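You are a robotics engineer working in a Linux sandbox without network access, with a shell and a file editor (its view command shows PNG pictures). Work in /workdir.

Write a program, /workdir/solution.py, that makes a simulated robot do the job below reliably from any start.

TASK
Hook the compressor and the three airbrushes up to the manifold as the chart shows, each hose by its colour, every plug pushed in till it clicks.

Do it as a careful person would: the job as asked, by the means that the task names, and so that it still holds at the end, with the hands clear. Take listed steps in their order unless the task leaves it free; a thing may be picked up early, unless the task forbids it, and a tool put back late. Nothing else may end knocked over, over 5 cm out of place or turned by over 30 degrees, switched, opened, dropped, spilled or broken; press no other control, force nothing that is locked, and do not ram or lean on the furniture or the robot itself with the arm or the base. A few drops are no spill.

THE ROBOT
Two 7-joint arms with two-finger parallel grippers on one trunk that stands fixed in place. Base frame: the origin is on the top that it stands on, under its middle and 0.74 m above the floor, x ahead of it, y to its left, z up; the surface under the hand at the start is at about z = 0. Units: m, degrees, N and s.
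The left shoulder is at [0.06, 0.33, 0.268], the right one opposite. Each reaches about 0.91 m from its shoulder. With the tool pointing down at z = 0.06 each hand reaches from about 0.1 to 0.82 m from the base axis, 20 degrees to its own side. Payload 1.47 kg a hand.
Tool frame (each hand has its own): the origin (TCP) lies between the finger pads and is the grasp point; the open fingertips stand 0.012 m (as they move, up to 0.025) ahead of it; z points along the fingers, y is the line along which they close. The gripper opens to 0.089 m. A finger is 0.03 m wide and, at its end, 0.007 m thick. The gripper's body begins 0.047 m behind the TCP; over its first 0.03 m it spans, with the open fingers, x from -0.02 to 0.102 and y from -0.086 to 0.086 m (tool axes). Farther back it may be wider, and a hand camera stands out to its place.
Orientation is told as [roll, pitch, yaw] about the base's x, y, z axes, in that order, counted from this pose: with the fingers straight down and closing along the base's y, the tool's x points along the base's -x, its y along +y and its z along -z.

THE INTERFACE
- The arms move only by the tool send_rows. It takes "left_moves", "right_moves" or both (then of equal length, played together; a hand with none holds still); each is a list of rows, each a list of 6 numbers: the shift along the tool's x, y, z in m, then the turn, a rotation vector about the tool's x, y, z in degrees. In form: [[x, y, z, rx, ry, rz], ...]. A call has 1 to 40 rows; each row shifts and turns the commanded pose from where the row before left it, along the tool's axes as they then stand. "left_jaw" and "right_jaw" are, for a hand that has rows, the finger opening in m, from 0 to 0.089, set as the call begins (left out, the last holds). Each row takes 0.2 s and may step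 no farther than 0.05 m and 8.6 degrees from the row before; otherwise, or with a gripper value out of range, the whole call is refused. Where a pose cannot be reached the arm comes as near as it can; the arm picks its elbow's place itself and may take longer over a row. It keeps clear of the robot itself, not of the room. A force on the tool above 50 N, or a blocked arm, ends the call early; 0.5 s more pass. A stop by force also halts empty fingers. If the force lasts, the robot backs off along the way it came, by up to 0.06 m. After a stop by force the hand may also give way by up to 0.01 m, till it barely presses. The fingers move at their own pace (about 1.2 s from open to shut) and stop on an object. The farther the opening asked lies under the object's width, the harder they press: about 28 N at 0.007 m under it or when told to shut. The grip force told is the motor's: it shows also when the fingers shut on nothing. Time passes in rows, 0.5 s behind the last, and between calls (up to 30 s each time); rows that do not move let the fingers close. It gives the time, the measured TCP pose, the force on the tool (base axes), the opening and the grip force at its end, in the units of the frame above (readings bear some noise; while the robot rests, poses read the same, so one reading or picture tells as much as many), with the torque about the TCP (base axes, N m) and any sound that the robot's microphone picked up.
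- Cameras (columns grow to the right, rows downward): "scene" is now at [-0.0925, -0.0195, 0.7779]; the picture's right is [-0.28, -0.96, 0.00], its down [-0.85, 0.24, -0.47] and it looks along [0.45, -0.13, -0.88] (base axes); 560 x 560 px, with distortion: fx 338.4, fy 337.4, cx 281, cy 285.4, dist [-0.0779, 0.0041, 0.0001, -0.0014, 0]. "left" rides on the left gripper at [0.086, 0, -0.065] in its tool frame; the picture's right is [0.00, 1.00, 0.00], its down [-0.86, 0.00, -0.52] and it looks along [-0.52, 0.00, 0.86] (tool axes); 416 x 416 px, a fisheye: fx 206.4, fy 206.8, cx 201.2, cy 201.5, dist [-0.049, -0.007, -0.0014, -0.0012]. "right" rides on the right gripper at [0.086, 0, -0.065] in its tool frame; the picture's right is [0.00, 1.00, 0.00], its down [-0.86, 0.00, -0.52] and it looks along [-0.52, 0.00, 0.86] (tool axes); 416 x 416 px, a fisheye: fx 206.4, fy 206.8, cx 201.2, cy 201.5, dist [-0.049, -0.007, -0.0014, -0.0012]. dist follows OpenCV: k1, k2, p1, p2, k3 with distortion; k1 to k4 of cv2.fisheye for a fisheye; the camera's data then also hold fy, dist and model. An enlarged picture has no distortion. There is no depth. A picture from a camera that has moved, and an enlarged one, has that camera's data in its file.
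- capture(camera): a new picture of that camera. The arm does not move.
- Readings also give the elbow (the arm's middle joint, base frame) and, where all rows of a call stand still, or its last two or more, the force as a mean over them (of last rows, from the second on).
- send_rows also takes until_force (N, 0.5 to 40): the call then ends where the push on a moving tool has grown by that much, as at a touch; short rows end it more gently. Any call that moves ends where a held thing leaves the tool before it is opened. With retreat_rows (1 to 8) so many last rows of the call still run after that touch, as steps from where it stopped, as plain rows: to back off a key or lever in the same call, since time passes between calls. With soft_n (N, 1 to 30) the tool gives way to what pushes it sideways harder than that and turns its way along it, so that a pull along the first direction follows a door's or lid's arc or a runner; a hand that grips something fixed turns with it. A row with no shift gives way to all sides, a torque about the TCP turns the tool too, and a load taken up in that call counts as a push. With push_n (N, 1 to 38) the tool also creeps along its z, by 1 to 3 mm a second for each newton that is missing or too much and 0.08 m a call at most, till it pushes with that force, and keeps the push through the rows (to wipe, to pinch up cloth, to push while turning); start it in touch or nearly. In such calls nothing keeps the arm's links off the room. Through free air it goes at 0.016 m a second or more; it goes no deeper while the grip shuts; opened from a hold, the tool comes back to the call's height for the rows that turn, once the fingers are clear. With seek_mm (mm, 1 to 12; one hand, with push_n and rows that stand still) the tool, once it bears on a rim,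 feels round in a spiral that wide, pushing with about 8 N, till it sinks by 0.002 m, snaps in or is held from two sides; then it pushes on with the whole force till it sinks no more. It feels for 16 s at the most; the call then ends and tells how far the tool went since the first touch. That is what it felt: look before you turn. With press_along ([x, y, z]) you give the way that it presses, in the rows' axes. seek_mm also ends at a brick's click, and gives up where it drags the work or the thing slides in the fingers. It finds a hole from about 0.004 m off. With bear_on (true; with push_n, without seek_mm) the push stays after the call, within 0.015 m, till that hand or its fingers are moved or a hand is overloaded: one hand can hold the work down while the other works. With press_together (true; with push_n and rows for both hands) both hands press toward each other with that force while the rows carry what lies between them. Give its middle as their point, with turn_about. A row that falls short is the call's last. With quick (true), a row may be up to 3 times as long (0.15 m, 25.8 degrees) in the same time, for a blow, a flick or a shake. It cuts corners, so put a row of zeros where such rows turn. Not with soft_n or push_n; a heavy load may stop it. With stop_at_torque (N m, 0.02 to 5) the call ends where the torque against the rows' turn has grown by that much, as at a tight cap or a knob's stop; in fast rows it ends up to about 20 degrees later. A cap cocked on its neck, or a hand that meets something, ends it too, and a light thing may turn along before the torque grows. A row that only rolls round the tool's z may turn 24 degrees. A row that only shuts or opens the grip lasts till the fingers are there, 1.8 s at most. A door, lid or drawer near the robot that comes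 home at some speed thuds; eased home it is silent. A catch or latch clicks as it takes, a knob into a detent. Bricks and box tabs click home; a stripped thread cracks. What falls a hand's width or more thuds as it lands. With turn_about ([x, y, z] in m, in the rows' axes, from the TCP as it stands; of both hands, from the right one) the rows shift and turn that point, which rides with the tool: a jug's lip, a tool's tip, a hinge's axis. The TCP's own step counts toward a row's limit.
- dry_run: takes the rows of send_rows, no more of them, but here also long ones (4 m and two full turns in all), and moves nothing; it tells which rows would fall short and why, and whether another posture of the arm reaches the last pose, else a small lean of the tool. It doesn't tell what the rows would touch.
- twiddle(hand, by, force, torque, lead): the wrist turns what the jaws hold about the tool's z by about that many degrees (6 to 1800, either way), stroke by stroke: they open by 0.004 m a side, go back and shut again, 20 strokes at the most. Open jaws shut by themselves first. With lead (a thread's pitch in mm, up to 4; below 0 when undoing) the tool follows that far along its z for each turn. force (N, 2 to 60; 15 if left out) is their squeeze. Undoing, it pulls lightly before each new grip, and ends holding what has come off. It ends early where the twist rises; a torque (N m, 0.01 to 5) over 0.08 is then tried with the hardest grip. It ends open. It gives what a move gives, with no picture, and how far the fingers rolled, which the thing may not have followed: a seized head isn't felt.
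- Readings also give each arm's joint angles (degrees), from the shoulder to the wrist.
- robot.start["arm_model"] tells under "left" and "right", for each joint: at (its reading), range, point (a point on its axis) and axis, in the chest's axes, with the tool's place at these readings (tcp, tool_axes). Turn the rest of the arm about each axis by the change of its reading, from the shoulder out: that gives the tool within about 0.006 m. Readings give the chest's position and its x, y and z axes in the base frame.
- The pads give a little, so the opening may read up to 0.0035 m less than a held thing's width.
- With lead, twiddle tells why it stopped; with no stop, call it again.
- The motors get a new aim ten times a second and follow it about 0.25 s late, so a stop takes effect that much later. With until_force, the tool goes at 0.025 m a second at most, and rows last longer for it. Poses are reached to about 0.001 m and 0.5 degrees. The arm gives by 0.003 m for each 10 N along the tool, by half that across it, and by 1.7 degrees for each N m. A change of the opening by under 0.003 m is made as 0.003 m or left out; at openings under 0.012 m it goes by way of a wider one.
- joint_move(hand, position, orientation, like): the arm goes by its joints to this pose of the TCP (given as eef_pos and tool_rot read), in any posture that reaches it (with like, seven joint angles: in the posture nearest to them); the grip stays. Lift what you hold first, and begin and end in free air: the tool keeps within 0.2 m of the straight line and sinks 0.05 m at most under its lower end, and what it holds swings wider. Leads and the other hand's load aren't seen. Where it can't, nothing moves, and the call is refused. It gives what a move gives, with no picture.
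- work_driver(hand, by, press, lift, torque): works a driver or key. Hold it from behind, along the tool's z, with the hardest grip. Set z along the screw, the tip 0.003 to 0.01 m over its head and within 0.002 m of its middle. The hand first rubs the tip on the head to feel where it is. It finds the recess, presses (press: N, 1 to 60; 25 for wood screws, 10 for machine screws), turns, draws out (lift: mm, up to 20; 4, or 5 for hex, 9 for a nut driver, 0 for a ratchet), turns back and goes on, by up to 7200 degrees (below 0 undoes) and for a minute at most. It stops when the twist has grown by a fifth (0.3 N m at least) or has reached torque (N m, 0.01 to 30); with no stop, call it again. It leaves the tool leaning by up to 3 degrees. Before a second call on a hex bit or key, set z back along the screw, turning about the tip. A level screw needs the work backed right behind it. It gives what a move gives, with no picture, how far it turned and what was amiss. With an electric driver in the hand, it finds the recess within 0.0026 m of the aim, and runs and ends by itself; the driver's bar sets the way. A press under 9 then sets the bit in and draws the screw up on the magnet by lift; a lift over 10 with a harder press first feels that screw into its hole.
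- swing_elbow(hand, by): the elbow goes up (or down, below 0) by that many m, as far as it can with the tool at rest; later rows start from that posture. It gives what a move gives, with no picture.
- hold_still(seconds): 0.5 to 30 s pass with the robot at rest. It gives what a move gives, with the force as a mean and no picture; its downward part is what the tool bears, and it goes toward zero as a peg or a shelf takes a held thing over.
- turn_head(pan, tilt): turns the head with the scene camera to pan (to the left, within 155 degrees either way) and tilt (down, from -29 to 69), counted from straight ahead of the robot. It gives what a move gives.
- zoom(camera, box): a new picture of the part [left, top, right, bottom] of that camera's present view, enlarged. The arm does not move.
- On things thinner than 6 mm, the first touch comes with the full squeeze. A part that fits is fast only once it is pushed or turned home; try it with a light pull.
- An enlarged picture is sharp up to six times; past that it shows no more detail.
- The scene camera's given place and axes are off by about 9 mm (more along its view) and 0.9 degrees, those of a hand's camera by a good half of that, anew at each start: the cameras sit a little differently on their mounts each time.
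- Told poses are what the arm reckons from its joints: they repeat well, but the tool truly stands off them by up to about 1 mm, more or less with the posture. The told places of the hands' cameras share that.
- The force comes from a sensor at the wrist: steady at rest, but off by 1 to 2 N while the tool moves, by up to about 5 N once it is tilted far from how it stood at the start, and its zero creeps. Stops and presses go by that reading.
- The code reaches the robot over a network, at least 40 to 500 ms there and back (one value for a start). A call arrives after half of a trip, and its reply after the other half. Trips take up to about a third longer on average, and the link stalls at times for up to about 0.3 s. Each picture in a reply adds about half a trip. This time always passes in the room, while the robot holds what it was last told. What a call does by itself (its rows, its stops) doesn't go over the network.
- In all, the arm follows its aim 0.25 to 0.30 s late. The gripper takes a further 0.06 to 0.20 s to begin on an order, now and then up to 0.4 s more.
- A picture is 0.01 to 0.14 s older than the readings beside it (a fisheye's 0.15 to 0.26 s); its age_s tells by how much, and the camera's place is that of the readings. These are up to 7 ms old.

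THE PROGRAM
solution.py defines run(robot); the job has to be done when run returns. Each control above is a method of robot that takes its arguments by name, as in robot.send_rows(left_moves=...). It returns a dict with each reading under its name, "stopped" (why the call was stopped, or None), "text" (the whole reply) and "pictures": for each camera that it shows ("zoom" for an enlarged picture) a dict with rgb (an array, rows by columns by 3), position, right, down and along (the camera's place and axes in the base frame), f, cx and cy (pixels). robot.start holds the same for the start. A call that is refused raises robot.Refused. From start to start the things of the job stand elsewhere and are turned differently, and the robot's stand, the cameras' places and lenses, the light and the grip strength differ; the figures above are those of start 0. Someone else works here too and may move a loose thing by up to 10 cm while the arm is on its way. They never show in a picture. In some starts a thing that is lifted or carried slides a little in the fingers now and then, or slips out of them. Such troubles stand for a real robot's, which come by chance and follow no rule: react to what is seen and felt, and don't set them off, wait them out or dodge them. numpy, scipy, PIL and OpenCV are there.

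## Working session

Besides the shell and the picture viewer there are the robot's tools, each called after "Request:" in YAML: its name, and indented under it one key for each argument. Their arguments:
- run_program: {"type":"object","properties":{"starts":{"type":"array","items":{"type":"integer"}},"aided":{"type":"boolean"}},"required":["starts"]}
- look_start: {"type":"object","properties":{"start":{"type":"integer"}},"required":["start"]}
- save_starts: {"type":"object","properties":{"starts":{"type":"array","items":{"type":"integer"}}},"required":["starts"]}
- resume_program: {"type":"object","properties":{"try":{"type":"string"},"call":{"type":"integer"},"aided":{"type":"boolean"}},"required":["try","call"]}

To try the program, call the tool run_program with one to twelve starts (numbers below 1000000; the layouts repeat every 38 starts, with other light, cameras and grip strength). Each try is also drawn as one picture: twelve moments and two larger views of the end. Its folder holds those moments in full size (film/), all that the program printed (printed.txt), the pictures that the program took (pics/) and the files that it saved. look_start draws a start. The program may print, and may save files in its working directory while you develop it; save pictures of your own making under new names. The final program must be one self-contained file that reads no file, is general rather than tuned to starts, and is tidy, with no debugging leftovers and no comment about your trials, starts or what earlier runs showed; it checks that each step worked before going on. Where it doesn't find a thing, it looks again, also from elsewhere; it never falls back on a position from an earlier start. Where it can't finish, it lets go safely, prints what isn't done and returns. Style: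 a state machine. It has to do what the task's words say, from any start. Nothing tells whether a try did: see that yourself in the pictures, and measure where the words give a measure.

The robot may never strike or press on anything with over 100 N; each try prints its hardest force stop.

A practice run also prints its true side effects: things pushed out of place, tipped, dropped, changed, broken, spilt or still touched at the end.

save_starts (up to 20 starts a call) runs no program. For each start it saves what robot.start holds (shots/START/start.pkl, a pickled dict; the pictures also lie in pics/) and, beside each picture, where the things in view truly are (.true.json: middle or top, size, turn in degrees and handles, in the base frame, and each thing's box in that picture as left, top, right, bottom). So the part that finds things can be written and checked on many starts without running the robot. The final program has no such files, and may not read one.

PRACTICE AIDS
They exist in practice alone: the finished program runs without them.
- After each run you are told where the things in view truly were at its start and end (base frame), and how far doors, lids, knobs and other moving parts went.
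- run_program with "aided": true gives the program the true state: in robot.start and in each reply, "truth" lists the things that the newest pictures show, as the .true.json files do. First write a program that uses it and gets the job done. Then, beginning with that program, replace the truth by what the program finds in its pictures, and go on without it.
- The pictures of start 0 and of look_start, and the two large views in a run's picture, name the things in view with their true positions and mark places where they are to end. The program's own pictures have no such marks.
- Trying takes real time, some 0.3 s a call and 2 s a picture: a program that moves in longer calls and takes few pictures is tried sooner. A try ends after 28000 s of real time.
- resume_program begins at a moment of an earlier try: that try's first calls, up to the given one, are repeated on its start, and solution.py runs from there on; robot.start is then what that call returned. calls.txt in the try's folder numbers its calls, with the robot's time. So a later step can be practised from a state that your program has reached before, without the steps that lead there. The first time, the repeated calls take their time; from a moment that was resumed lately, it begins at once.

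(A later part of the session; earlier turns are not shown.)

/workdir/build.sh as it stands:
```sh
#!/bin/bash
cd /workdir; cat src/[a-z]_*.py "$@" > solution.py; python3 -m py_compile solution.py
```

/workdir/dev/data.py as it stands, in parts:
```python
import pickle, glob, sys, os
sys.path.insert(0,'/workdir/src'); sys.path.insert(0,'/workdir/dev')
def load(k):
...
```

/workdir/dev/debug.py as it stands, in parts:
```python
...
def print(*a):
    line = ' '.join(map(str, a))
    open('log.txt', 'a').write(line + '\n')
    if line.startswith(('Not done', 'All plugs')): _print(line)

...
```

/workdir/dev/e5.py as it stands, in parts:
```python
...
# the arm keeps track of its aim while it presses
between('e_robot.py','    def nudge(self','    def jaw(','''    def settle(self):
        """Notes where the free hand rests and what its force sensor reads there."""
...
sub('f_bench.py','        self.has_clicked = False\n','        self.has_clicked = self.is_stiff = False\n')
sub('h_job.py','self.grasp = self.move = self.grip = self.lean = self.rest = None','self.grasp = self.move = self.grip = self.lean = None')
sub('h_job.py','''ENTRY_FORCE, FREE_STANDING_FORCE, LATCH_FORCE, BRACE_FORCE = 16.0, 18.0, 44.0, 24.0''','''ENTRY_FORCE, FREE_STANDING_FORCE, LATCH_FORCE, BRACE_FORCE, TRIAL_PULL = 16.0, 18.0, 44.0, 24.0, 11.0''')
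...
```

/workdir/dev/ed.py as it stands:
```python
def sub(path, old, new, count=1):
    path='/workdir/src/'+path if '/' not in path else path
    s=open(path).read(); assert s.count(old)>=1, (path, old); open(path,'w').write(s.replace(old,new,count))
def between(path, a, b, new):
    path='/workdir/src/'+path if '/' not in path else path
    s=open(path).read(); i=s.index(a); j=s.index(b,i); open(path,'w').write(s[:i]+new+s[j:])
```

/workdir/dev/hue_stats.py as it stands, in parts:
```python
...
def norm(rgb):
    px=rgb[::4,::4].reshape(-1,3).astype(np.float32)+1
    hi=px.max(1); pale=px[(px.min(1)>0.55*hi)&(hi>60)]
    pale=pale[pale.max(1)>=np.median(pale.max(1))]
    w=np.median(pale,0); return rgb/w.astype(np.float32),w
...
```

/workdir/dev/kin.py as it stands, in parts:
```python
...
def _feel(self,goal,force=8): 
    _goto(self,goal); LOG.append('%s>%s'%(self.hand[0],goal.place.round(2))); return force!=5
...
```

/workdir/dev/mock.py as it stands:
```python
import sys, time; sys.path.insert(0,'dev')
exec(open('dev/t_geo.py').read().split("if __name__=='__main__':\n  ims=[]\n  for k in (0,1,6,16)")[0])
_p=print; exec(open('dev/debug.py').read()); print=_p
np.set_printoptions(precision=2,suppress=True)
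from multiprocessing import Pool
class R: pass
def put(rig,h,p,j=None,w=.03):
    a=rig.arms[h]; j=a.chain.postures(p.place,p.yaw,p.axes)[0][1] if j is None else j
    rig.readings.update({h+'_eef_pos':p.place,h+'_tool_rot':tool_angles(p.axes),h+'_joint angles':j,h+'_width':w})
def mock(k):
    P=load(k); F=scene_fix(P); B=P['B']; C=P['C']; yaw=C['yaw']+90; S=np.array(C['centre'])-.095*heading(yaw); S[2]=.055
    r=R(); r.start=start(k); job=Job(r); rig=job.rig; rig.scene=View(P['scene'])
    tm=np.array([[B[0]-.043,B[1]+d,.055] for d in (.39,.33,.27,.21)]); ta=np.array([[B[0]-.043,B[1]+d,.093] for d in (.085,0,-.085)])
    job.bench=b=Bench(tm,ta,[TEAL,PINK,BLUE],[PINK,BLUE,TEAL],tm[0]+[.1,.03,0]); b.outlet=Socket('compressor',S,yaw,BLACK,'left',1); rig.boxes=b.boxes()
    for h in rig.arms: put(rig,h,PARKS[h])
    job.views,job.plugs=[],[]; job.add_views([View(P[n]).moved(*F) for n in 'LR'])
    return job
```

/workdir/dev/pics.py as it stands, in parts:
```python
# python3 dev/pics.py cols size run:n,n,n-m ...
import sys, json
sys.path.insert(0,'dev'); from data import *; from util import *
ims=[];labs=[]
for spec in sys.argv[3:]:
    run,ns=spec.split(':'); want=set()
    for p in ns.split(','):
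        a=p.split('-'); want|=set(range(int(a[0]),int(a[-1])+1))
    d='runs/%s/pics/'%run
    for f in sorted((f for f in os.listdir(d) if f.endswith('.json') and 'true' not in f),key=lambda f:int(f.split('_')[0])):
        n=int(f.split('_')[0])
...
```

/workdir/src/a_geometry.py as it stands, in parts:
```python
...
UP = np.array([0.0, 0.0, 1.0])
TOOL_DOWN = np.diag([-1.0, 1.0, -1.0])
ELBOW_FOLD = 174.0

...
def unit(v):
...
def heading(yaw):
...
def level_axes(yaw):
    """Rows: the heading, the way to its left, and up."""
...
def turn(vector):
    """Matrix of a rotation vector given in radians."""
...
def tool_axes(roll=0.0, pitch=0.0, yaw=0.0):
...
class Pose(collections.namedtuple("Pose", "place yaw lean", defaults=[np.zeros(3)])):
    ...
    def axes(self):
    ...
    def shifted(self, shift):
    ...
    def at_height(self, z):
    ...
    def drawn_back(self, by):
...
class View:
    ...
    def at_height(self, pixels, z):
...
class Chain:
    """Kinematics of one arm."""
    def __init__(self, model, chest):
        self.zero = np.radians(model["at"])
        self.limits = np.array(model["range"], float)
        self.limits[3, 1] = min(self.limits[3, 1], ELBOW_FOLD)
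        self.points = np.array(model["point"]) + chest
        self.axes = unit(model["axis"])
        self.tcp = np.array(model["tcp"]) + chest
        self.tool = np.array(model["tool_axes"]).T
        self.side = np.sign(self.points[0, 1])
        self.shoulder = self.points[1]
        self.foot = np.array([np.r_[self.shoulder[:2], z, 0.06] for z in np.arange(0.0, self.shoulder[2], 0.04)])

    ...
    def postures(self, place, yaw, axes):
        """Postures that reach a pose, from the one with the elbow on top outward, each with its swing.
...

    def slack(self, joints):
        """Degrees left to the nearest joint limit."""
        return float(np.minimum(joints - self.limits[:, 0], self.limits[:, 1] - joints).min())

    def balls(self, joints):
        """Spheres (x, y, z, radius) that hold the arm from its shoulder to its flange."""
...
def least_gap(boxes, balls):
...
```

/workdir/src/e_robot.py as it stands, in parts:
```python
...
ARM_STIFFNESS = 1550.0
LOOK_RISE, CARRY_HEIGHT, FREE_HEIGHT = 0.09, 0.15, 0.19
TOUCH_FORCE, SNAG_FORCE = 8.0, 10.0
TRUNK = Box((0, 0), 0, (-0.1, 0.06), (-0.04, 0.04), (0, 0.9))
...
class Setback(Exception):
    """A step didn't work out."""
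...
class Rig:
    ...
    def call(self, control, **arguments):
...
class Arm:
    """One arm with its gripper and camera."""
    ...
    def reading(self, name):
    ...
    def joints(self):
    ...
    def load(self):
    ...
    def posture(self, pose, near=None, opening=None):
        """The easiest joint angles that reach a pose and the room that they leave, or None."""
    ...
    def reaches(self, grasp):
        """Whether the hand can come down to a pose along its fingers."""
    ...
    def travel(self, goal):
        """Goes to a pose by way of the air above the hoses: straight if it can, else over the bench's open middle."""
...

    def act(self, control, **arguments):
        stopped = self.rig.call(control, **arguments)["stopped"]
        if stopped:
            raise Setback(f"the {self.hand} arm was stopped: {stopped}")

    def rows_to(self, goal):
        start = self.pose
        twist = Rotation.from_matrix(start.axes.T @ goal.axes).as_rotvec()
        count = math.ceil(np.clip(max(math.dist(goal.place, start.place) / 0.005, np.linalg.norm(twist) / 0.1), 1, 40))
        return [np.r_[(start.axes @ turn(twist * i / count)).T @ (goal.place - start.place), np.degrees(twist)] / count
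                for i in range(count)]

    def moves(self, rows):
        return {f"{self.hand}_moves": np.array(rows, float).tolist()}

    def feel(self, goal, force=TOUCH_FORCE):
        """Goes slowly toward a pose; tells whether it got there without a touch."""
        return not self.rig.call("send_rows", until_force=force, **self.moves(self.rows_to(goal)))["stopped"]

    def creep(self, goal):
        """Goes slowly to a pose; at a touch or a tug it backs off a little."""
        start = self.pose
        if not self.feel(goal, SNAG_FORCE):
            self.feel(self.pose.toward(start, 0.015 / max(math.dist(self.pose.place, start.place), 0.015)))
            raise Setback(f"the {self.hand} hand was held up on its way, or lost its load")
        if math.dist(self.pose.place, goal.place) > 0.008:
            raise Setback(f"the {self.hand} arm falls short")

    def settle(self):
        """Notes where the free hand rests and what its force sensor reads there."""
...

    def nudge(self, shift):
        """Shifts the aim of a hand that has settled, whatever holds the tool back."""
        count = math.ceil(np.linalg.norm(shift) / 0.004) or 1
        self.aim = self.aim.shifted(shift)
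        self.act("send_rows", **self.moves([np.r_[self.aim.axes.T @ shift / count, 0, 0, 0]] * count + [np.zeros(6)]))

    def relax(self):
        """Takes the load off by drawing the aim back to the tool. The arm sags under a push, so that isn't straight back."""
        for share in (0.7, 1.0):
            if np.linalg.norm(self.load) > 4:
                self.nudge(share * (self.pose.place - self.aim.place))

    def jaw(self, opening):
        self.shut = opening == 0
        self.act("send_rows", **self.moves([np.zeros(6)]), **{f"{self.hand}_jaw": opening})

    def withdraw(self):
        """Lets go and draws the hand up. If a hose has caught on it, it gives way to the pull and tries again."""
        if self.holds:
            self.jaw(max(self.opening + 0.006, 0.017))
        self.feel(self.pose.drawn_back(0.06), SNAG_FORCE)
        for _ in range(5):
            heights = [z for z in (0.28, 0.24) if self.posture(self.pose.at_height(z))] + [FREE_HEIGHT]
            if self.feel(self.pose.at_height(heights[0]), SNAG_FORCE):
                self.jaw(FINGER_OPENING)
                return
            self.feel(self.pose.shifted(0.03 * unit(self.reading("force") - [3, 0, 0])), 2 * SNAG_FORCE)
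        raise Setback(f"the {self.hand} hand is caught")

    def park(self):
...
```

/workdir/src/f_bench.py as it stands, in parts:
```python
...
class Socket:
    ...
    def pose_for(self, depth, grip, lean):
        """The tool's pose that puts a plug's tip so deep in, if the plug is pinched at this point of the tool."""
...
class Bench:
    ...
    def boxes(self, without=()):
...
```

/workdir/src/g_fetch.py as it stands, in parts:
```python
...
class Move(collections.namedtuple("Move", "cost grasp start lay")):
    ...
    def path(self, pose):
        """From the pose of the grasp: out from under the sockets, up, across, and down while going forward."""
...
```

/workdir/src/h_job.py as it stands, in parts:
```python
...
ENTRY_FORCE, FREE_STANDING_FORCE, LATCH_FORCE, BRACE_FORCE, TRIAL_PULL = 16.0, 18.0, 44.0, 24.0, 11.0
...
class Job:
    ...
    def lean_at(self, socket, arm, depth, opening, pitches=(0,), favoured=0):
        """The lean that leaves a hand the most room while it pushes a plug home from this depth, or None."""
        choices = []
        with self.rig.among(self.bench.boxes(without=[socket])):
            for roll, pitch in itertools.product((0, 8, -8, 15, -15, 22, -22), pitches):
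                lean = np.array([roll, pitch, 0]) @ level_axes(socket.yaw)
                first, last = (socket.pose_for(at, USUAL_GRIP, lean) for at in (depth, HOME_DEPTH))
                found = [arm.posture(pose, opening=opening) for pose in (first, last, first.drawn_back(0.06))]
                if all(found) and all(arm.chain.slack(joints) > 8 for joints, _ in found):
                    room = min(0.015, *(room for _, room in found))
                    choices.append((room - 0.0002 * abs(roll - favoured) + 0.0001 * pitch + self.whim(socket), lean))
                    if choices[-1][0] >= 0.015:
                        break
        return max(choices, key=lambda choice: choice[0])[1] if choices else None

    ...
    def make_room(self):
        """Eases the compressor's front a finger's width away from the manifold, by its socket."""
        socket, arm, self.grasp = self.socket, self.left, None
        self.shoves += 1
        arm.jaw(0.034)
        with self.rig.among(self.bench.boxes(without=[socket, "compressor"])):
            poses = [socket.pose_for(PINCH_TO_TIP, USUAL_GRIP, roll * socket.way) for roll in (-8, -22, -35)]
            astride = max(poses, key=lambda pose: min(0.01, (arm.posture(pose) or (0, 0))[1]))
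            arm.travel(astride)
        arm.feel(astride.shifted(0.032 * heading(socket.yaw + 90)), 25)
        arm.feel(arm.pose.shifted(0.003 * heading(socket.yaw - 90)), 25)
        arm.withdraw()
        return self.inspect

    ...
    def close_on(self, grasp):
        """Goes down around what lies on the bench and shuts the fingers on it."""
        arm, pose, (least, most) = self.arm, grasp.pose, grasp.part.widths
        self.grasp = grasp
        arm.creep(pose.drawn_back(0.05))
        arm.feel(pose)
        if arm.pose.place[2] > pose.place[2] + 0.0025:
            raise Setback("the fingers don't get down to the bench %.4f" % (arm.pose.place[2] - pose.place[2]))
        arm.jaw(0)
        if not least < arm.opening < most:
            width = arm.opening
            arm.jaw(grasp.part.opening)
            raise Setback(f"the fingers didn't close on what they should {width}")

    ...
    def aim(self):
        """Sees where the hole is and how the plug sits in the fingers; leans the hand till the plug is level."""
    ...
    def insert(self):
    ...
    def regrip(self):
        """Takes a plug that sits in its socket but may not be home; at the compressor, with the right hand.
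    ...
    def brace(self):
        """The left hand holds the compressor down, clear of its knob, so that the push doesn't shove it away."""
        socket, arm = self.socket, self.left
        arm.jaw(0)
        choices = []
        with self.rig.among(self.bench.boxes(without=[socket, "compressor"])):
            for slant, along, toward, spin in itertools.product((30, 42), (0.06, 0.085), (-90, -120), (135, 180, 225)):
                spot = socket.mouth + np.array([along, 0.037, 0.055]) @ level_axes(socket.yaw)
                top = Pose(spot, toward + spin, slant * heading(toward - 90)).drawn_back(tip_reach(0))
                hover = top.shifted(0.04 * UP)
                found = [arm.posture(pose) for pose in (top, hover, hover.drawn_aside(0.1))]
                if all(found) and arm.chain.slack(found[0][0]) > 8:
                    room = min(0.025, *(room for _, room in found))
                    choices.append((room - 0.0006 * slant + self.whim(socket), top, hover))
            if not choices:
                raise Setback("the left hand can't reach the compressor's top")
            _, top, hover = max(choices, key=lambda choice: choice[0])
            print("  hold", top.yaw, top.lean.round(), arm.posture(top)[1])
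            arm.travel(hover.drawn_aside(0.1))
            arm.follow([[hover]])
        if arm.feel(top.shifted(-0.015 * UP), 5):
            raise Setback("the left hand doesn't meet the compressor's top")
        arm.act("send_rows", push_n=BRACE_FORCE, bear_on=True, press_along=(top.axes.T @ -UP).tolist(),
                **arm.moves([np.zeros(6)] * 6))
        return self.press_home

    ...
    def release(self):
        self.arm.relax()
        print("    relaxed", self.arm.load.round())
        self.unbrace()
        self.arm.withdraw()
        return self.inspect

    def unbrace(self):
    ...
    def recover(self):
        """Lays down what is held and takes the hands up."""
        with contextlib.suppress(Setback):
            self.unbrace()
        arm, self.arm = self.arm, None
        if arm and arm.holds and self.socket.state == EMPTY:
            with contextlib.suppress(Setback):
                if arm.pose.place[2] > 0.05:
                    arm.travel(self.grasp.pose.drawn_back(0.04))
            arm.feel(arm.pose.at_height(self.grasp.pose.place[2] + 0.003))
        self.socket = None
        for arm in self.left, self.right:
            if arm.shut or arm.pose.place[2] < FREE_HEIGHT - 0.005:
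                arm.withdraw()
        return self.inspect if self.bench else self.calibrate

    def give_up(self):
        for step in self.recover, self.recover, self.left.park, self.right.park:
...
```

```bash
cd /workdir && cat src/a_geometry.py > solution.py && cat >> solution.py <<'E'
def run(robot):
    r = robot.start
    ch = Chain(r['arm_model']['left'], np.array(r['chest position']))
    def show(tag, r):
        b = ch.balls(np.array(r['left_joint angles']))
        print(tag, r['clock'], r['left_eef_pos'], r['left_tool_rot'], r['left_joint angles'], r['left_elbow'], 'ymax %.3f' % (b[:, 1] + b[:, 3]).max(), r.get('stopped'), [l for l in r['text'].splitlines() if 'elbow' in l and not l.startswith(('left_', 'right_'))])
    show('start', r); robot.capture(camera='scene')
    for by in (0.03, 0.1, 0.1):
        r = robot.swing_elbow(hand='left', by=by); show(by, r)
    A = tool_axes(*r['left_tool_rot'])
    for i in range(2):
        r = robot.send_rows(left_moves=[list(A.T @ [0, 0, 0.005]) + [0, 0, 0]] * 20, until_force=10); show('up', r)
E
```

```text
(no output)
```

Request:
resume_program:
  try: "026_start6"
  call: 489

```text
start 6: the program ran to its end; ended at 984 s after 6 calls; force stops 0; side effects: none; picture: runs/029_start6/film.png
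truly, at the start (base frame, m): black airbrush hose middle [0.446, 0.002, 0.007]; black hose plug middle [0.462, 0.225, 0.007], turned -5.0 degrees; black hose plug middle [0.426, -0.22, 0.007], turned 178.0 degrees; pink airbrush hose middle [0.418, -0.203, 0.005]; pink hose plug middle [0.476, 0.081, 0.007], turned 4.0 degrees; pink hose plug middle [0.37, -0.49, 0.007], turned 7.0 degrees; blue airbrush hose middle [0.396, -0.207, 0.004]; blue hose plug middle [0.422, 0.079, 0.007], turned -25.0 degrees; blue hose plug middle [0.42, -0.498, 0.007], turned -4.0 degrees; teal airbrush hose middle [0.298, -0.116, 0.003]; teal hose plug middle [0.358, 0.222, 0.007], turned -10.0 degrees; teal hose plug middle [0.24, -0.454, 0.007], turned -10.0 degrees; blue airbrush middle [0.518, -0.355, 0.103], turned -90.0 degrees; pink airbrush middle [0.518, -0.27, 0.103], turned -90.0 degrees; teal airbrush middle [0.518, -0.44, 0.103], turned -90.0 degrees; hook-up chart middle [0.685, -0.227, 0.188], turned -91.0 degrees
truly, at the end (base frame, m): black airbrush hose middle [0.329, 0.108, 0.026]; black hose plug middle [0.335, 0.3, 0.007], turned -20.0 degrees; black hose plug middle [0.464, 0.035, 0.055], turned -89.0 degrees; pink airbrush hose middle [0.332, -0.129, 0.021]; pink hose plug middle [0.464, -0.085, 0.055], turned 89.0 degrees; pink hose plug middle [0.321, -0.382, 0.008], turned 6.0 degrees; blue airbrush hose middle [0.327, -0.268, 0.017]; blue hose plug middle [0.464, -0.145, 0.055], turned -88.0 degrees; blue hose plug middle [0.461, -0.458, 0.007], turned 60.0 degrees; teal airbrush hose middle [0.286, -0.163, 0.016]; teal hose plug middle [0.464, -0.025, 0.055], turned 91.0 degrees; teal hose plug middle [0.205, -0.475, 0.007], turned -20.0 degrees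; teal airbrush middle [0.518, -0.44, 0.103], turned -90.0 degrees; blue airbrush middle [0.518, -0.355, 0.103], turned -90.0 degrees; pink airbrush middle [0.518, -0.27, 0.103], turned -90.0 degrees; bench compressor middle [0.624, 0.169, 0.061], turned -80.0 degrees
start 968.5 [0.326, 0.2462, 0.0899] [0.2, 0.0, 81.4] [57.2, -31.2, -44.9, 163.9, -31.7, 44.1, -57.9] [0.026, 0.4509, 0.5381] ymax 0.582 None []
0.03 970.7 [0.3259, 0.2464, 0.0894] [0.2, -0.1, 81.4] [39.1, -25.5, -24.6, 165.0, -16.3, 39.9, -69.2] [0.0091, 0.3989, 0.553] ymax 0.535 None []
0.1 972.1 [0.3261, 0.2462, 0.0897] [0.2, -0.1, 81.4] [39.2, -25.6, -24.7, 164.9, -16.4, 39.9, -69.2] [0.009, 0.3998, 0.5529] ymax 0.535 None []
0.1 973.4 [0.326, 0.2462, 0.0897] [0.2, -0.1, 81.4] [39.2, -25.6, -24.7, 164.9, -16.4, 39.9, -69.2] [0.009, 0.3998, 0.5529] ymax 0.535 None []
up 978.5 [0.3265, 0.2453, 0.1904] [0.1, 0.0, 81.4] [38.7, -38.9, -19.5, 155.2, -13.6, 62.9, -68.9] [-0.0431, 0.435, 0.5272] ymax 0.566 None []
up 983.4 [0.3267, 0.2455, 0.2895] [0.2, -0.1, 81.4] [39.3, -41.6, -15.9, 140.6, -10.6, 80.3, -69.4] [-0.052, 0.4402, 0.521] ymax 0.570 None []
```

```bash
cd /workdir; sed -n 44,62p runs/026_start9/calls.txt | tr '\n' ';'; echo; ls runs/026_start9/pics | grep png | sed -n 18,30p | tr '\n' ' '; echo; awk '$2>700 && $2<755' runs/026_start6/calls.txt | tr '\n' ';'; echo; ls runs/026_start6/pics | grep png | awk -F_ '$1>380 && $1<440' | tr '\n' ' '
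```

```text
44 50.0 s zoom;45 50.5 s zoom;46 51.0 s zoom;47 51.5 s zoom;48 52.0 s zoom;49 52.5 s zoom;50 54.8 s send_rows;51 56.7 s joint_move;52 59.0 s joint_move;53 60.4 s joint_move;54 65.1 s send_rows;55 65.5 s zoom;56 68.4 s send_rows;57 71.7 s send_rows;58 75.0 s send_rows;59 83.8 s send_rows;60 85.3 s send_rows;61 87.0 s joint_move;62 88.7 s joint_move;
044_zoom.png 045_zoom.png 047_scene.png 048_zoom.png 049_zoom.png 050_zoom.png 051_zoom.png 052_zoom.png 053_zoom.png 054_zoom.png 055_zoom.png 056_zoom.png 058_zoom.png 
361 704.2 s send_rows;362 705.8 s send_rows;363 707.6 s joint_move;364 710.1 s joint_move;365 711.9 s joint_move;366 712.4 s capture;367 713.1 s zoom;368 714.1 s zoom;369 714.8 s zoom;370 715.5 s zoom;371 716.7 s zoom;372 717.3 s zoom;373 718.0 s zoom;374 718.6 s zoom;375 719.3 s zoom;376 719.9 s zoom;377 722.9 s send_rows;378 724.5 s joint_move;379 726.1 s joint_move;380 730.1 s send_rows;381 730.7 s zoom;382 733.8 s send_rows;383 737.3 s send_rows;384 740.7 s send_rows;385 749.6 s send_rows;386 751.1 s send_rows;387 753.0 s joint_move;388 753.4 s capture;389 754.1 s zoom;
390_zoom.png 410_scene.png 411_zoom.png 412_zoom.png 413_zoom.png 414_zoom.png 415_zoom.png 416_zoom.png 417_zoom.png 418_zoom.png 419_zoom.png 420_zoom.png 425_zoom.png 433_scene.png 434_zoom.png 435_zoom.png 436_zoom.png 437_zoom.png 438_zoom.png 439_zoom.png 
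```

```bash
cd /workdir && python3 - <<'E'
import json,glob
for run,lo,hi in (('026_start9',55,80),('026_start6',418,430)):
    for f in sorted(glob.glob('runs/%s/pics/*.json'%run)):
        n=int(f.split('/')[-1].split('_')[0])
        if lo<=n<=hi and 'true' not in f:
            j=json.load(open(f)); print(run,n,[round(x,2) for x in j['position']])
E
python3 dev/pics.py 2 600 026_start9:64 026_start6:425
```

```text
026_start9 55 [0.33, -0.43, 0.35]
026_start9 56 [0.33, -0.43, 0.35]
026_start9 58 [0.33, -0.43, 0.35]
026_start9 66 [0.47, -0.06, 0.18]
026_start9 78 [-0.09, -0.01, 0.78]
026_start9 79 [-0.09, -0.01, 0.78]
026_start9 80 [-0.09, -0.01, 0.78]
026_start6 418 [0.33, -0.43, 0.36]
026_start6 419 [0.33, -0.43, 0.36]
026_start6 420 [0.33, -0.43, 0.36]
026_start6 425 [0.34, 0.13, 0.18]
1
```

```bash
cd /workdir && python3 dev/pics.py 2 600 026_start9:66 026_start6:425
```

```text
2
```

View /workdir/v/a.png

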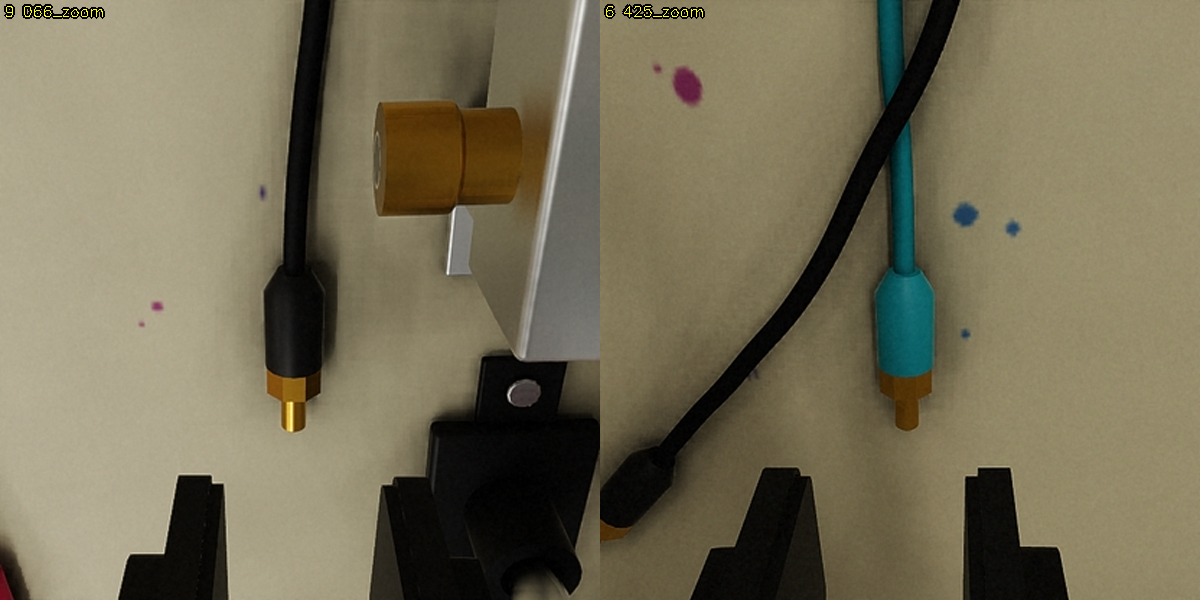

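```bash
cd /workdir && cp -r src old/src_v4 && cat > dev/e6.py <<'E'
import sys; sys.path.insert(0,'/workdir/dev')
from ed import *
sub('a_geometry.py','ELBOW_FOLD = 174.0','ELBOW_RANGE = (20.0, 174.0)')
sub('a_geometry.py','self.limits[3, 1] = min(self.limits[3, 1], ELBOW_FOLD)','self.limits[3] = np.clip(ELBOW_RANGE, *self.limits[3])')
sub('a_geometry.py','''    def slack(self, joints):''','''    def reaches(self, pose):
        return any(self.slack(joints) > 0 for _, joints in self.postures(pose.place, pose.yaw, pose.axes))

    def slack(self, joints):''')
between('e_robot.py','    def act(self, control','    def creep(','''    def act(self, control, **arguments):
        reply = self.rig.call(control, **arguments)
        if reply["stopped"]:
            raise Setback(f"the {self.hand} arm was stopped: {reply['stopped']}")
        return reply

    def rows_to(self, goal, step):
        start = self.pose
        twist = Rotation.from_matrix(start.axes.T @ goal.axes).as_rotvec()
        count = math.ceil(np.clip(max(math.dist(goal.place, start.place) / step, np.linalg.norm(twist) / 0.1), 1, 40))
        return [np.r_[(start.axes @ turn(twist * i / count)).T @ (goal.place - start.place), np.degrees(twist)] / count
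                for i in range(count)]

    def moves(self, rows):
        return {f"{self.hand}_moves": np.array(rows, float).tolist()}

    def tuck(self):
        """Raises the elbow if it has sunk toward a wall, as it may while the hand goes along rows."""
        pose, gap = self.pose, least_gap(self.rig.boxes, self.chain.balls(self.joints))
        for _, upright in self.chain.postures(pose.place, pose.yaw, pose.axes)[:1] if gap < 0.04 else []:
            if least_gap(self.rig.boxes, self.chain.balls(upright)) > gap + 0.015:
                self.act("swing_elbow", hand=self.hand, by=0.1)

    def feel(self, goal, force=TOUCH_FORCE, step=0.005):
        """Goes slowly toward a pose; tells whether it got there without a touch."""
        self.tuck()
        return not self.rig.call("send_rows", until_force=force, **self.moves(self.rows_to(goal, step)))["stopped"]

''')
between('e_robot.py','    def nudge(','    def jaw(','''    def nudge(self, shift):
        """Shifts the aim of a hand that has settled, whatever holds the tool back."""
        count = math.ceil(np.linalg.norm(shift) / 0.004) or 1
        rows = [np.r_[self.aim.axes.T @ shift / count, 0, 0, 0]] * count + [np.zeros(6)]
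        if "out of reach" not in self.act("send_rows", **self.moves(rows))["text"]:
            self.aim = self.aim.shifted(shift)

    def relax(self):
        """Takes the load off by drawing the aim back to the tool, which isn't straight back: the arm sags under a push."""
        for share in (0.7, 1.0):
            load, back = np.linalg.norm(self.load), self.pose.place - self.aim.place
            if load > 4:
                self.nudge(share * min(np.linalg.norm(back), 1.2 * load / ARM_STIFFNESS) * unit(back))

''')
sub('e_robot.py','''    def withdraw(self):
        """Lets go and draws the hand up. If a hose has caught on it, it gives way to the pull and tries again."""
        if self.holds:
            self.jaw(max(self.opening + 0.006, 0.017))
''','''    def let_go(self):
        if self.holds:
            self.jaw(max(self.opening + 0.006, 0.017))

    def withdraw(self):
        """Lets go and draws the hand up. If a hose has caught on it, it gives way to the pull and tries again."""
        self.let_go()
''')
sub('h_job.py','''                if all(found) and all(arm.chain.slack(joints) > 8 for joints, _ in found):
''','''                can_push = all(found) and arm.chain.reaches(last.shifted(LATCH_FORCE / ARM_STIFFNESS * socket.way))
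                if can_push and all(arm.chain.slack(joints) > 8 for joints, _ in found):
''')
sub('h_job.py','arm.feel(astride.shifted(0.032 * heading(socket.yaw + 90)), 25)','arm.feel(astride.shifted(0.032 * heading(socket.yaw + 90)), 25, FINE_STEP)')
sub('h_job.py','if arm.feel(top.shifted(-0.015 * UP), 5):','if arm.feel(top.shifted(-0.015 * UP), 5, FINE_STEP):')
sub('h_job.py','''        arm.feel(pose)
        if arm.pose.place[2] > pose.place[2] + 0.0025:
''','''        if not arm.feel(pose):
            print("  touch", arm.pose.place[2] - pose.place[2], arm.reading("force"), self.rig.readings["stopped"])
            arm.feel(pose, step=FINE_STEP / 2)
        if arm.pose.place[2] > pose.place[2] + 0.003:
            print("  touch", arm.pose.place[2] - pose.place[2], arm.reading("force"), self.rig.readings["stopped"])
''')
sub('e_robot.py','TOUCH_FORCE, SNAG_FORCE = 8.0, 10.0','TOUCH_FORCE, SNAG_FORCE, FINE_STEP = 8.0, 10.0, 0.002')
sub('h_job.py','''        print("    relaxed", self.arm.load.round())
        self.unbrace()''','''        print("    relaxed", self.arm.load.round())
        self.arm.let_go()
        self.unbrace()''')
sub('h_job.py','''        with contextlib.suppress(Setback):
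            self.unbrace()
        arm, self.arm = self.arm, None
        if arm and arm.holds and self.socket.state == EMPTY:
            with contextlib.suppress(Setback):
                if arm.pose.place[2] > 0.05:
                    arm.travel(self.grasp.pose.drawn_back(0.04))
            arm.feel(arm.pose.at_height(self.grasp.pose.place[2] + 0.003))
''','''        arm = self.arm
        with contextlib.suppress(Setback):
            if arm and arm.holds and self.socket.state != EMPTY:
                arm.relax()
                arm.let_go()
            self.unbrace()
        self.arm = None
        if arm and arm.holds and self.socket.state == EMPTY:
            with contextlib.suppress(Setback):
                if arm.pose.place[2] > 0.05:
                    arm.travel(self.grasp.pose.drawn_back(0.04))
            arm.feel(arm.pose.at_height(self.grasp.pose.place[2] + 0.003))
''')
E
python3 dev/e6.py && cat dev/kin.py dev/t_comp.py
```

```text
exec(open('dev/mock.py').read())
LOG=[]
def _goto(self,pose,near=None):
    near=self.joints if near is None else near
    c=[j for _,j in self.chain.postures(pose.place,pose.yaw,pose.axes) if self.chain.slack(j)>0]
    if not c: LOG.append('UNREACHED %s'%pose.place); return
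    put(self.rig,self.hand,pose,min(c,key=lambda j:np.abs(j-near).max()),self.opening)
def _feel(self,goal,force=8): 
    _goto(self,goal); LOG.append('%s>%s'%(self.hand[0],goal.place.round(2))); return force!=5
def _act(self,control,**a):
    if control=='joint_move':
        self.rig.readings.update({self.hand+'_eef_pos':a['position'],self.hand+'_tool_rot':a['orientation'],self.hand+'_joint angles':a['like']}); LOG.append('%s=%s'%(self.hand[0],np.round(a['position'],2)))
def _jaw(self,o): self.shut=o==0; self.rig.readings[self.hand+'_width']=o or getattr(self,'thing',1e-4)
Arm.feel=_feel; Arm.act=_act; Arm.jaw=_jaw; Arm.nudge=lambda self,s: np.zeros(3)
DEBUG_DRIFT=lambda *a: None
def layout(job,seed):
    r=np.random.default_rng(seed); b=job.bench; IN=b.fixed[0].mouth
    yaw=r.uniform(-36,36); c=IN+[r.uniform(.07,min(.2,.66-IN[0])),r.uniform(.092,.195),0]
    b.outlet.mouth=c-.095*heading(yaw); b.outlet.yaw=yaw; job.rig.boxes=b.boxes()
exec(open('dev/kin.py').read())
def one(a):
    k,seed=a
    job=mock(k); b=job.bench; rig=job.rig; so=job.socket=b.outlet
    if seed: layout(job,seed)
    for s in b.fixed: s.state=SEATED
    out='%d/%d rel%s y%.0f '%(k,seed,((so.mouth-b.fixed[0].mouth)[:2]*1000).round(),so.yaw)
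    msgs=[]; globals()['print']=lambda *x: msgs.append(' '.join(map(str,x))[:40])
    try:
        rig.boxes=b.boxes()
        for _ in range(2):
            if b.is_cramped():
                out+='SHOVE '; job.make_room(); job.left.park()
                piv=so.mouth+.14*so.way; so.yaw-=9; so.mouth=piv-.14*so.way; rig.boxes=b.boxes()
        job.arm=job.left; job.lean=job.lean_at(so,job.left,-STANDOFF,PLUG.widths[1]); job.grip=USUAL_GRIP
        if job.lean is None: raise Setback('no lean')
        job.left.thing=.015; job.left.jaw(0); job.carry(); job.left.feel(job.pose_for(.01)); job.left.withdraw(); job.left.thing=1e-4; job.left.park()
        so.state=STARTED; rig.boxes=b.boxes(); job.right.thing=.015; job.relax=lambda:None
        LOG.clear(); job.regrip(); job.brace(); job.unbrace(); job.right.withdraw(); job.right.park()
        out+='ok'
    except Setback as e: out+='FAIL %s'%e
    return out+' '+' | '.join(msgs)+(' UNREACHED' if any('UNRE' in l for l in LOG) else '')
jobs=[(k,0) for k in range(20)] if len(sys.argv)<2 else [(k%20,k+1) for k in range(int(sys.argv[1]))]
for t in Pool(2).map(one,jobs): _p(t)
```

```bash
cd /workdir && python3 - <<'E'
import sys; sys.path.insert(0,'/workdir/dev')
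from ed import *
sub('e_robot.py','''                self.nudge(share * min(np.linalg.norm(back), 1.2 * load / ARM_STIFFNESS) * unit(back))
''','''                self.nudge(share * back / max(np.linalg.norm(back) * ARM_STIFFNESS / (1.2 * load), 1))
''')
sub('e_robot.py','''        return not self.rig.call("send_rows", until_force=force, **self.moves(self.rows_to(goal, step)))["stopped"]
''','''        stopped = self.rig.call("send_rows", until_force=force, **self.moves(self.rows_to(goal, step)))["stopped"]
        self.aim = self.pose
        return not stopped
''')
sub('/workdir/dev/kin.py','def _feel(self,goal,force=8): ','def _feel(self,goal,force=8,step=0): ')
sub('/workdir/dev/kin.py','Arm.nudge=lambda self,s: np.zeros(3)','Arm.nudge=lambda self,s: np.zeros(3); Arm.relax=Arm.settle=lambda self: None')
sub('/workdir/dev/t_comp.py','LOG.clear(); job.regrip(); job.brace(); job.unbrace(); job.right.withdraw(); job.right.park()',
 'LOG.clear(); so.mouth=so.mouth+.006*so.way; rig.boxes=b.boxes(); job.regrip(); msgs.append("el%.0f"%job.right.joints[3]); job.brace(); job.right.let_go(); job.unbrace(); job.right.withdraw(); job.right.park()')
E
time python3 dev/t_comp.py 2>&1 | cut -c1-200
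```

```text
0/0 rel[101.  95.] y0 ok   regrip compressor False [-8.  0.  0.]  | el70 |   hold 90 [-42.  -0.  -0.] 0.03231978435
1/0 rel[ 11. 128.] y5 ok   regrip compressor False [15.  1.  0.]  | el86 |   hold 90 [-30.  -0.  -0.] 0.02743762641
2/0 rel[ 94. 132.] y2 ok   regrip compressor False [15. -9.  0.]  | el109 |   hold 90 [-30.  -0.  -0.] 0.05346908576
3/0 rel[49. 88.] y36 ok   regrip compressor False [-12.  -9.   0 | el62 |   hold 105 [-26.  15.  -0.] 0.0241539465
4/0 rel[ 32. 144.] y32 ok   regrip compressor False [18. -1.  0.]  | el68 |   hold 45 [-30.  -0.  -0.] 0.04296094749
5/0 rel[-10. 156.] y-26 ok   regrip compressor False [13. -7.  0.]  | el68 |   hold 135 [-30.  -0.  -0.] 0.0250203847
6/0 rel[ 55. 118.] y10 ok   regrip compressor False [8. 1. 0.] 0.0 | el83 |   hold 135 [-30.  -0.  -0.] 0.0342581007
7/0 rel[ 95. 121.] y35 ok   regrip compressor False [ 6. -8.  0.]  | el66 |   hold 90 [-30.  -0.  -0.] 0.02806783197
8/0 rel[ 49. 151.] y-29 ok   regrip compressor False [13. -7.  0.]  | el73 |   hold 60 [-26.  15.  -0.] 0.02899114288
9/0 rel[44. 81.] y14 ok   regrip compressor False [-12. -13.   0 | el70 |   hold 90 [-30.  -0.  -0.] 0.02866879453
10/0 rel[ 27. 148.] y10 ok   regrip compressor False [15.  3.  0.]  | el75 |   hold 90 [-30.  -0.  -0.] 0.02593077315
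11/0 rel[ 56. 109.] y20 ok   regrip compressor False [0. 0. 0.] 0.0 | el78 |   hold 135 [-30.  -0.  -0.] 0.0280427561
12/0 rel[67. 84.] y35 SHOVE ok   regrip compressor False [-7. -4.  0.]  | el63 |   hold 105 [-26.  15.  -0.] 0.0283364081
13/0 rel[63. 64.] y18 SHOVE ok   regrip compressor False [-13. -12.   0 | el61 |   hold 60 [-26.  15.  -0.] 0.03003430250
14/0 rel[ 16. 136.] y-13 ok   regrip compressor False [15. -3.  0.]  | el85 |   hold 90 [-30.  -0.  -0.] 0.03527112563
15/0 rel[ 71. 120.] y29 ok   regrip compressor False [12. -5.  0.]  | el78 |   hold 45 [-30.  -0.  -0.] 0.02997034020
16/0 rel[-23. 153.] y1 ok   regrip compressor False [15.  0.  0.]  | el87 |   hold 90 [-30.  -0.  -0.] 0.02906580772
17/0 rel[ 84. 123.] y-4 ok   regrip compressor False [15. -1.  0.]  | el68 |   hold 90 [-30.  -0.  -0.] 0.03112473812
18/0 rel[ 38. 140.] y-26 ok   regrip compressor False [13. -7.  0.]  | el103 |   hold 135 [-30.  -0.  -0.] 0.0250203847
19/0 rel[33. 82.] y34 ok   regrip compressor False [-12.  -8.   0 | el68 |   hold 105 [-26.  15.  -0.] 0.0252745836
real	0m34.548s
user	1m1.856s
sys	0m0.868s
```

```bash
cd /workdir && cat > dev/t_lean.py <<'E'
exec(open('dev/kin.py').read())
for k in (2,4,17):
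    job=mock(k); b=job.bench; rig=job.rig; so=job.socket=b.outlet; arm=job.right
    for s in b.fixed: s.state=SEATED
    so.state=STARTED; so.mouth=so.mouth+.006*so.way
    rig.boxes=b.boxes(without=[so])
    for roll,pitch in ((15,0),(15,-10),(0,0),(0,-10)):
        lean=np.array([roll,pitch,0])@level_axes(so.yaw)
        first,last=(so.pose_for(at,USUAL_GRIP,lean) for at in (STARTED_DEPTH,HOME_DEPTH))
        f=[arm.posture(p,opening=.03) for p in (first,last,first.drawn_back(.06),last.shifted(.028*so.way))]
        _p(k,roll,pitch,[(x[0].round().tolist(),round(x[1],3),round(arm.chain.slack(x[0]))) if x else None for x in f[:2]],f[3] and f[3][0][3], arm.chain.reaches(last.shifted(.028*so.way)))
_p(arm.chain.limits)
E
python3 dev/t_lean.py
```

```text
2 15 0 [([42.0, 34.0, 0.0, 100.0, 19.0, 38.0, -154.0], 0.017, 21), ([42.0, 35.0, 0.0, 98.0, 19.0, 38.0, -154.0], 0.014, 21)] None True
2 15 -10 [([45.0, 31.0, 0.0, 109.0, 11.0, 23.0, -146.0], 0.027, 29), ([44.0, 31.0, 0.0, 108.0, 11.0, 24.0, -147.0], 0.025, 28)] None True
2 0 0 [([45.0, 40.0, 0.0, 86.0, 0.0, 54.0, -137.0], 0.029, 38), ([45.0, 41.0, 0.0, 85.0, 0.0, 54.0, -137.0], 0.023, 38)] None True
2 0 -10 [([47.0, 35.0, 0.0, 97.0, -11.0, 42.0, -127.0], 0.032, 48), ([47.0, 36.0, 0.0, 95.0, -11.0, 42.0, -128.0], 0.025, 47)] None True
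4 15 0 [([29.0, 80.0, 69.0, 40.0, -54.0, 76.0, -148.0], 0.029, 20), ([39.0, 74.0, 37.0, 34.0, -22.0, 72.0, -157.0], 0.023, 14)] None False
4 15 -10 [([30.0, 59.0, 36.0, 68.0, -25.0, 47.0, -150.0], 0.031, 25), ([30.0, 61.0, 37.0, 65.0, -27.0, 48.0, -150.0], 0.025, 25)] None True
4 0 0 [None, None] None False
4 0 -10 [([43.0, 61.0, 25.0, 56.0, -30.0, 59.0, -144.0], 0.032, 31), ([43.0, 63.0, 27.0, 52.0, -32.0, 61.0, -145.0], 0.025, 30)] None False
17 15 0 [([52.0, 53.0, 0.0, 68.0, 11.0, 47.0, -131.0], 0.019, 44), ([51.0, 54.0, 0.0, 66.0, 11.0, 48.0, -132.0], 0.014, 43)] None True
17 15 -10 [([43.0, 50.0, 15.0, 78.0, -19.0, 37.0, -111.0], 0.021, 58), ([54.0, 49.0, 0.0, 77.0, -1.0, 36.0, -122.0], 0.021, 53)] None True
17 0 0 [None, None] None False
17 0 -10 [([43.0, 66.0, 31.0, 48.0, -40.0, 70.0, -106.0], 0.032, 28), ([43.0, 67.0, 33.0, 45.0, -41.0, 71.0, -106.0], 0.025, 25)] None True
[[-175.  175.]
 [-116.  118.]
 [-175.  175.]
 [  20.  174.]
 [-175.  175.]
 [ -95.  178.]
 [-175.  175.]]
```

```bash
cd /workdir && ./build.sh dev/debug.py && python3 -c "import solution"
```

```text
(no output)
```

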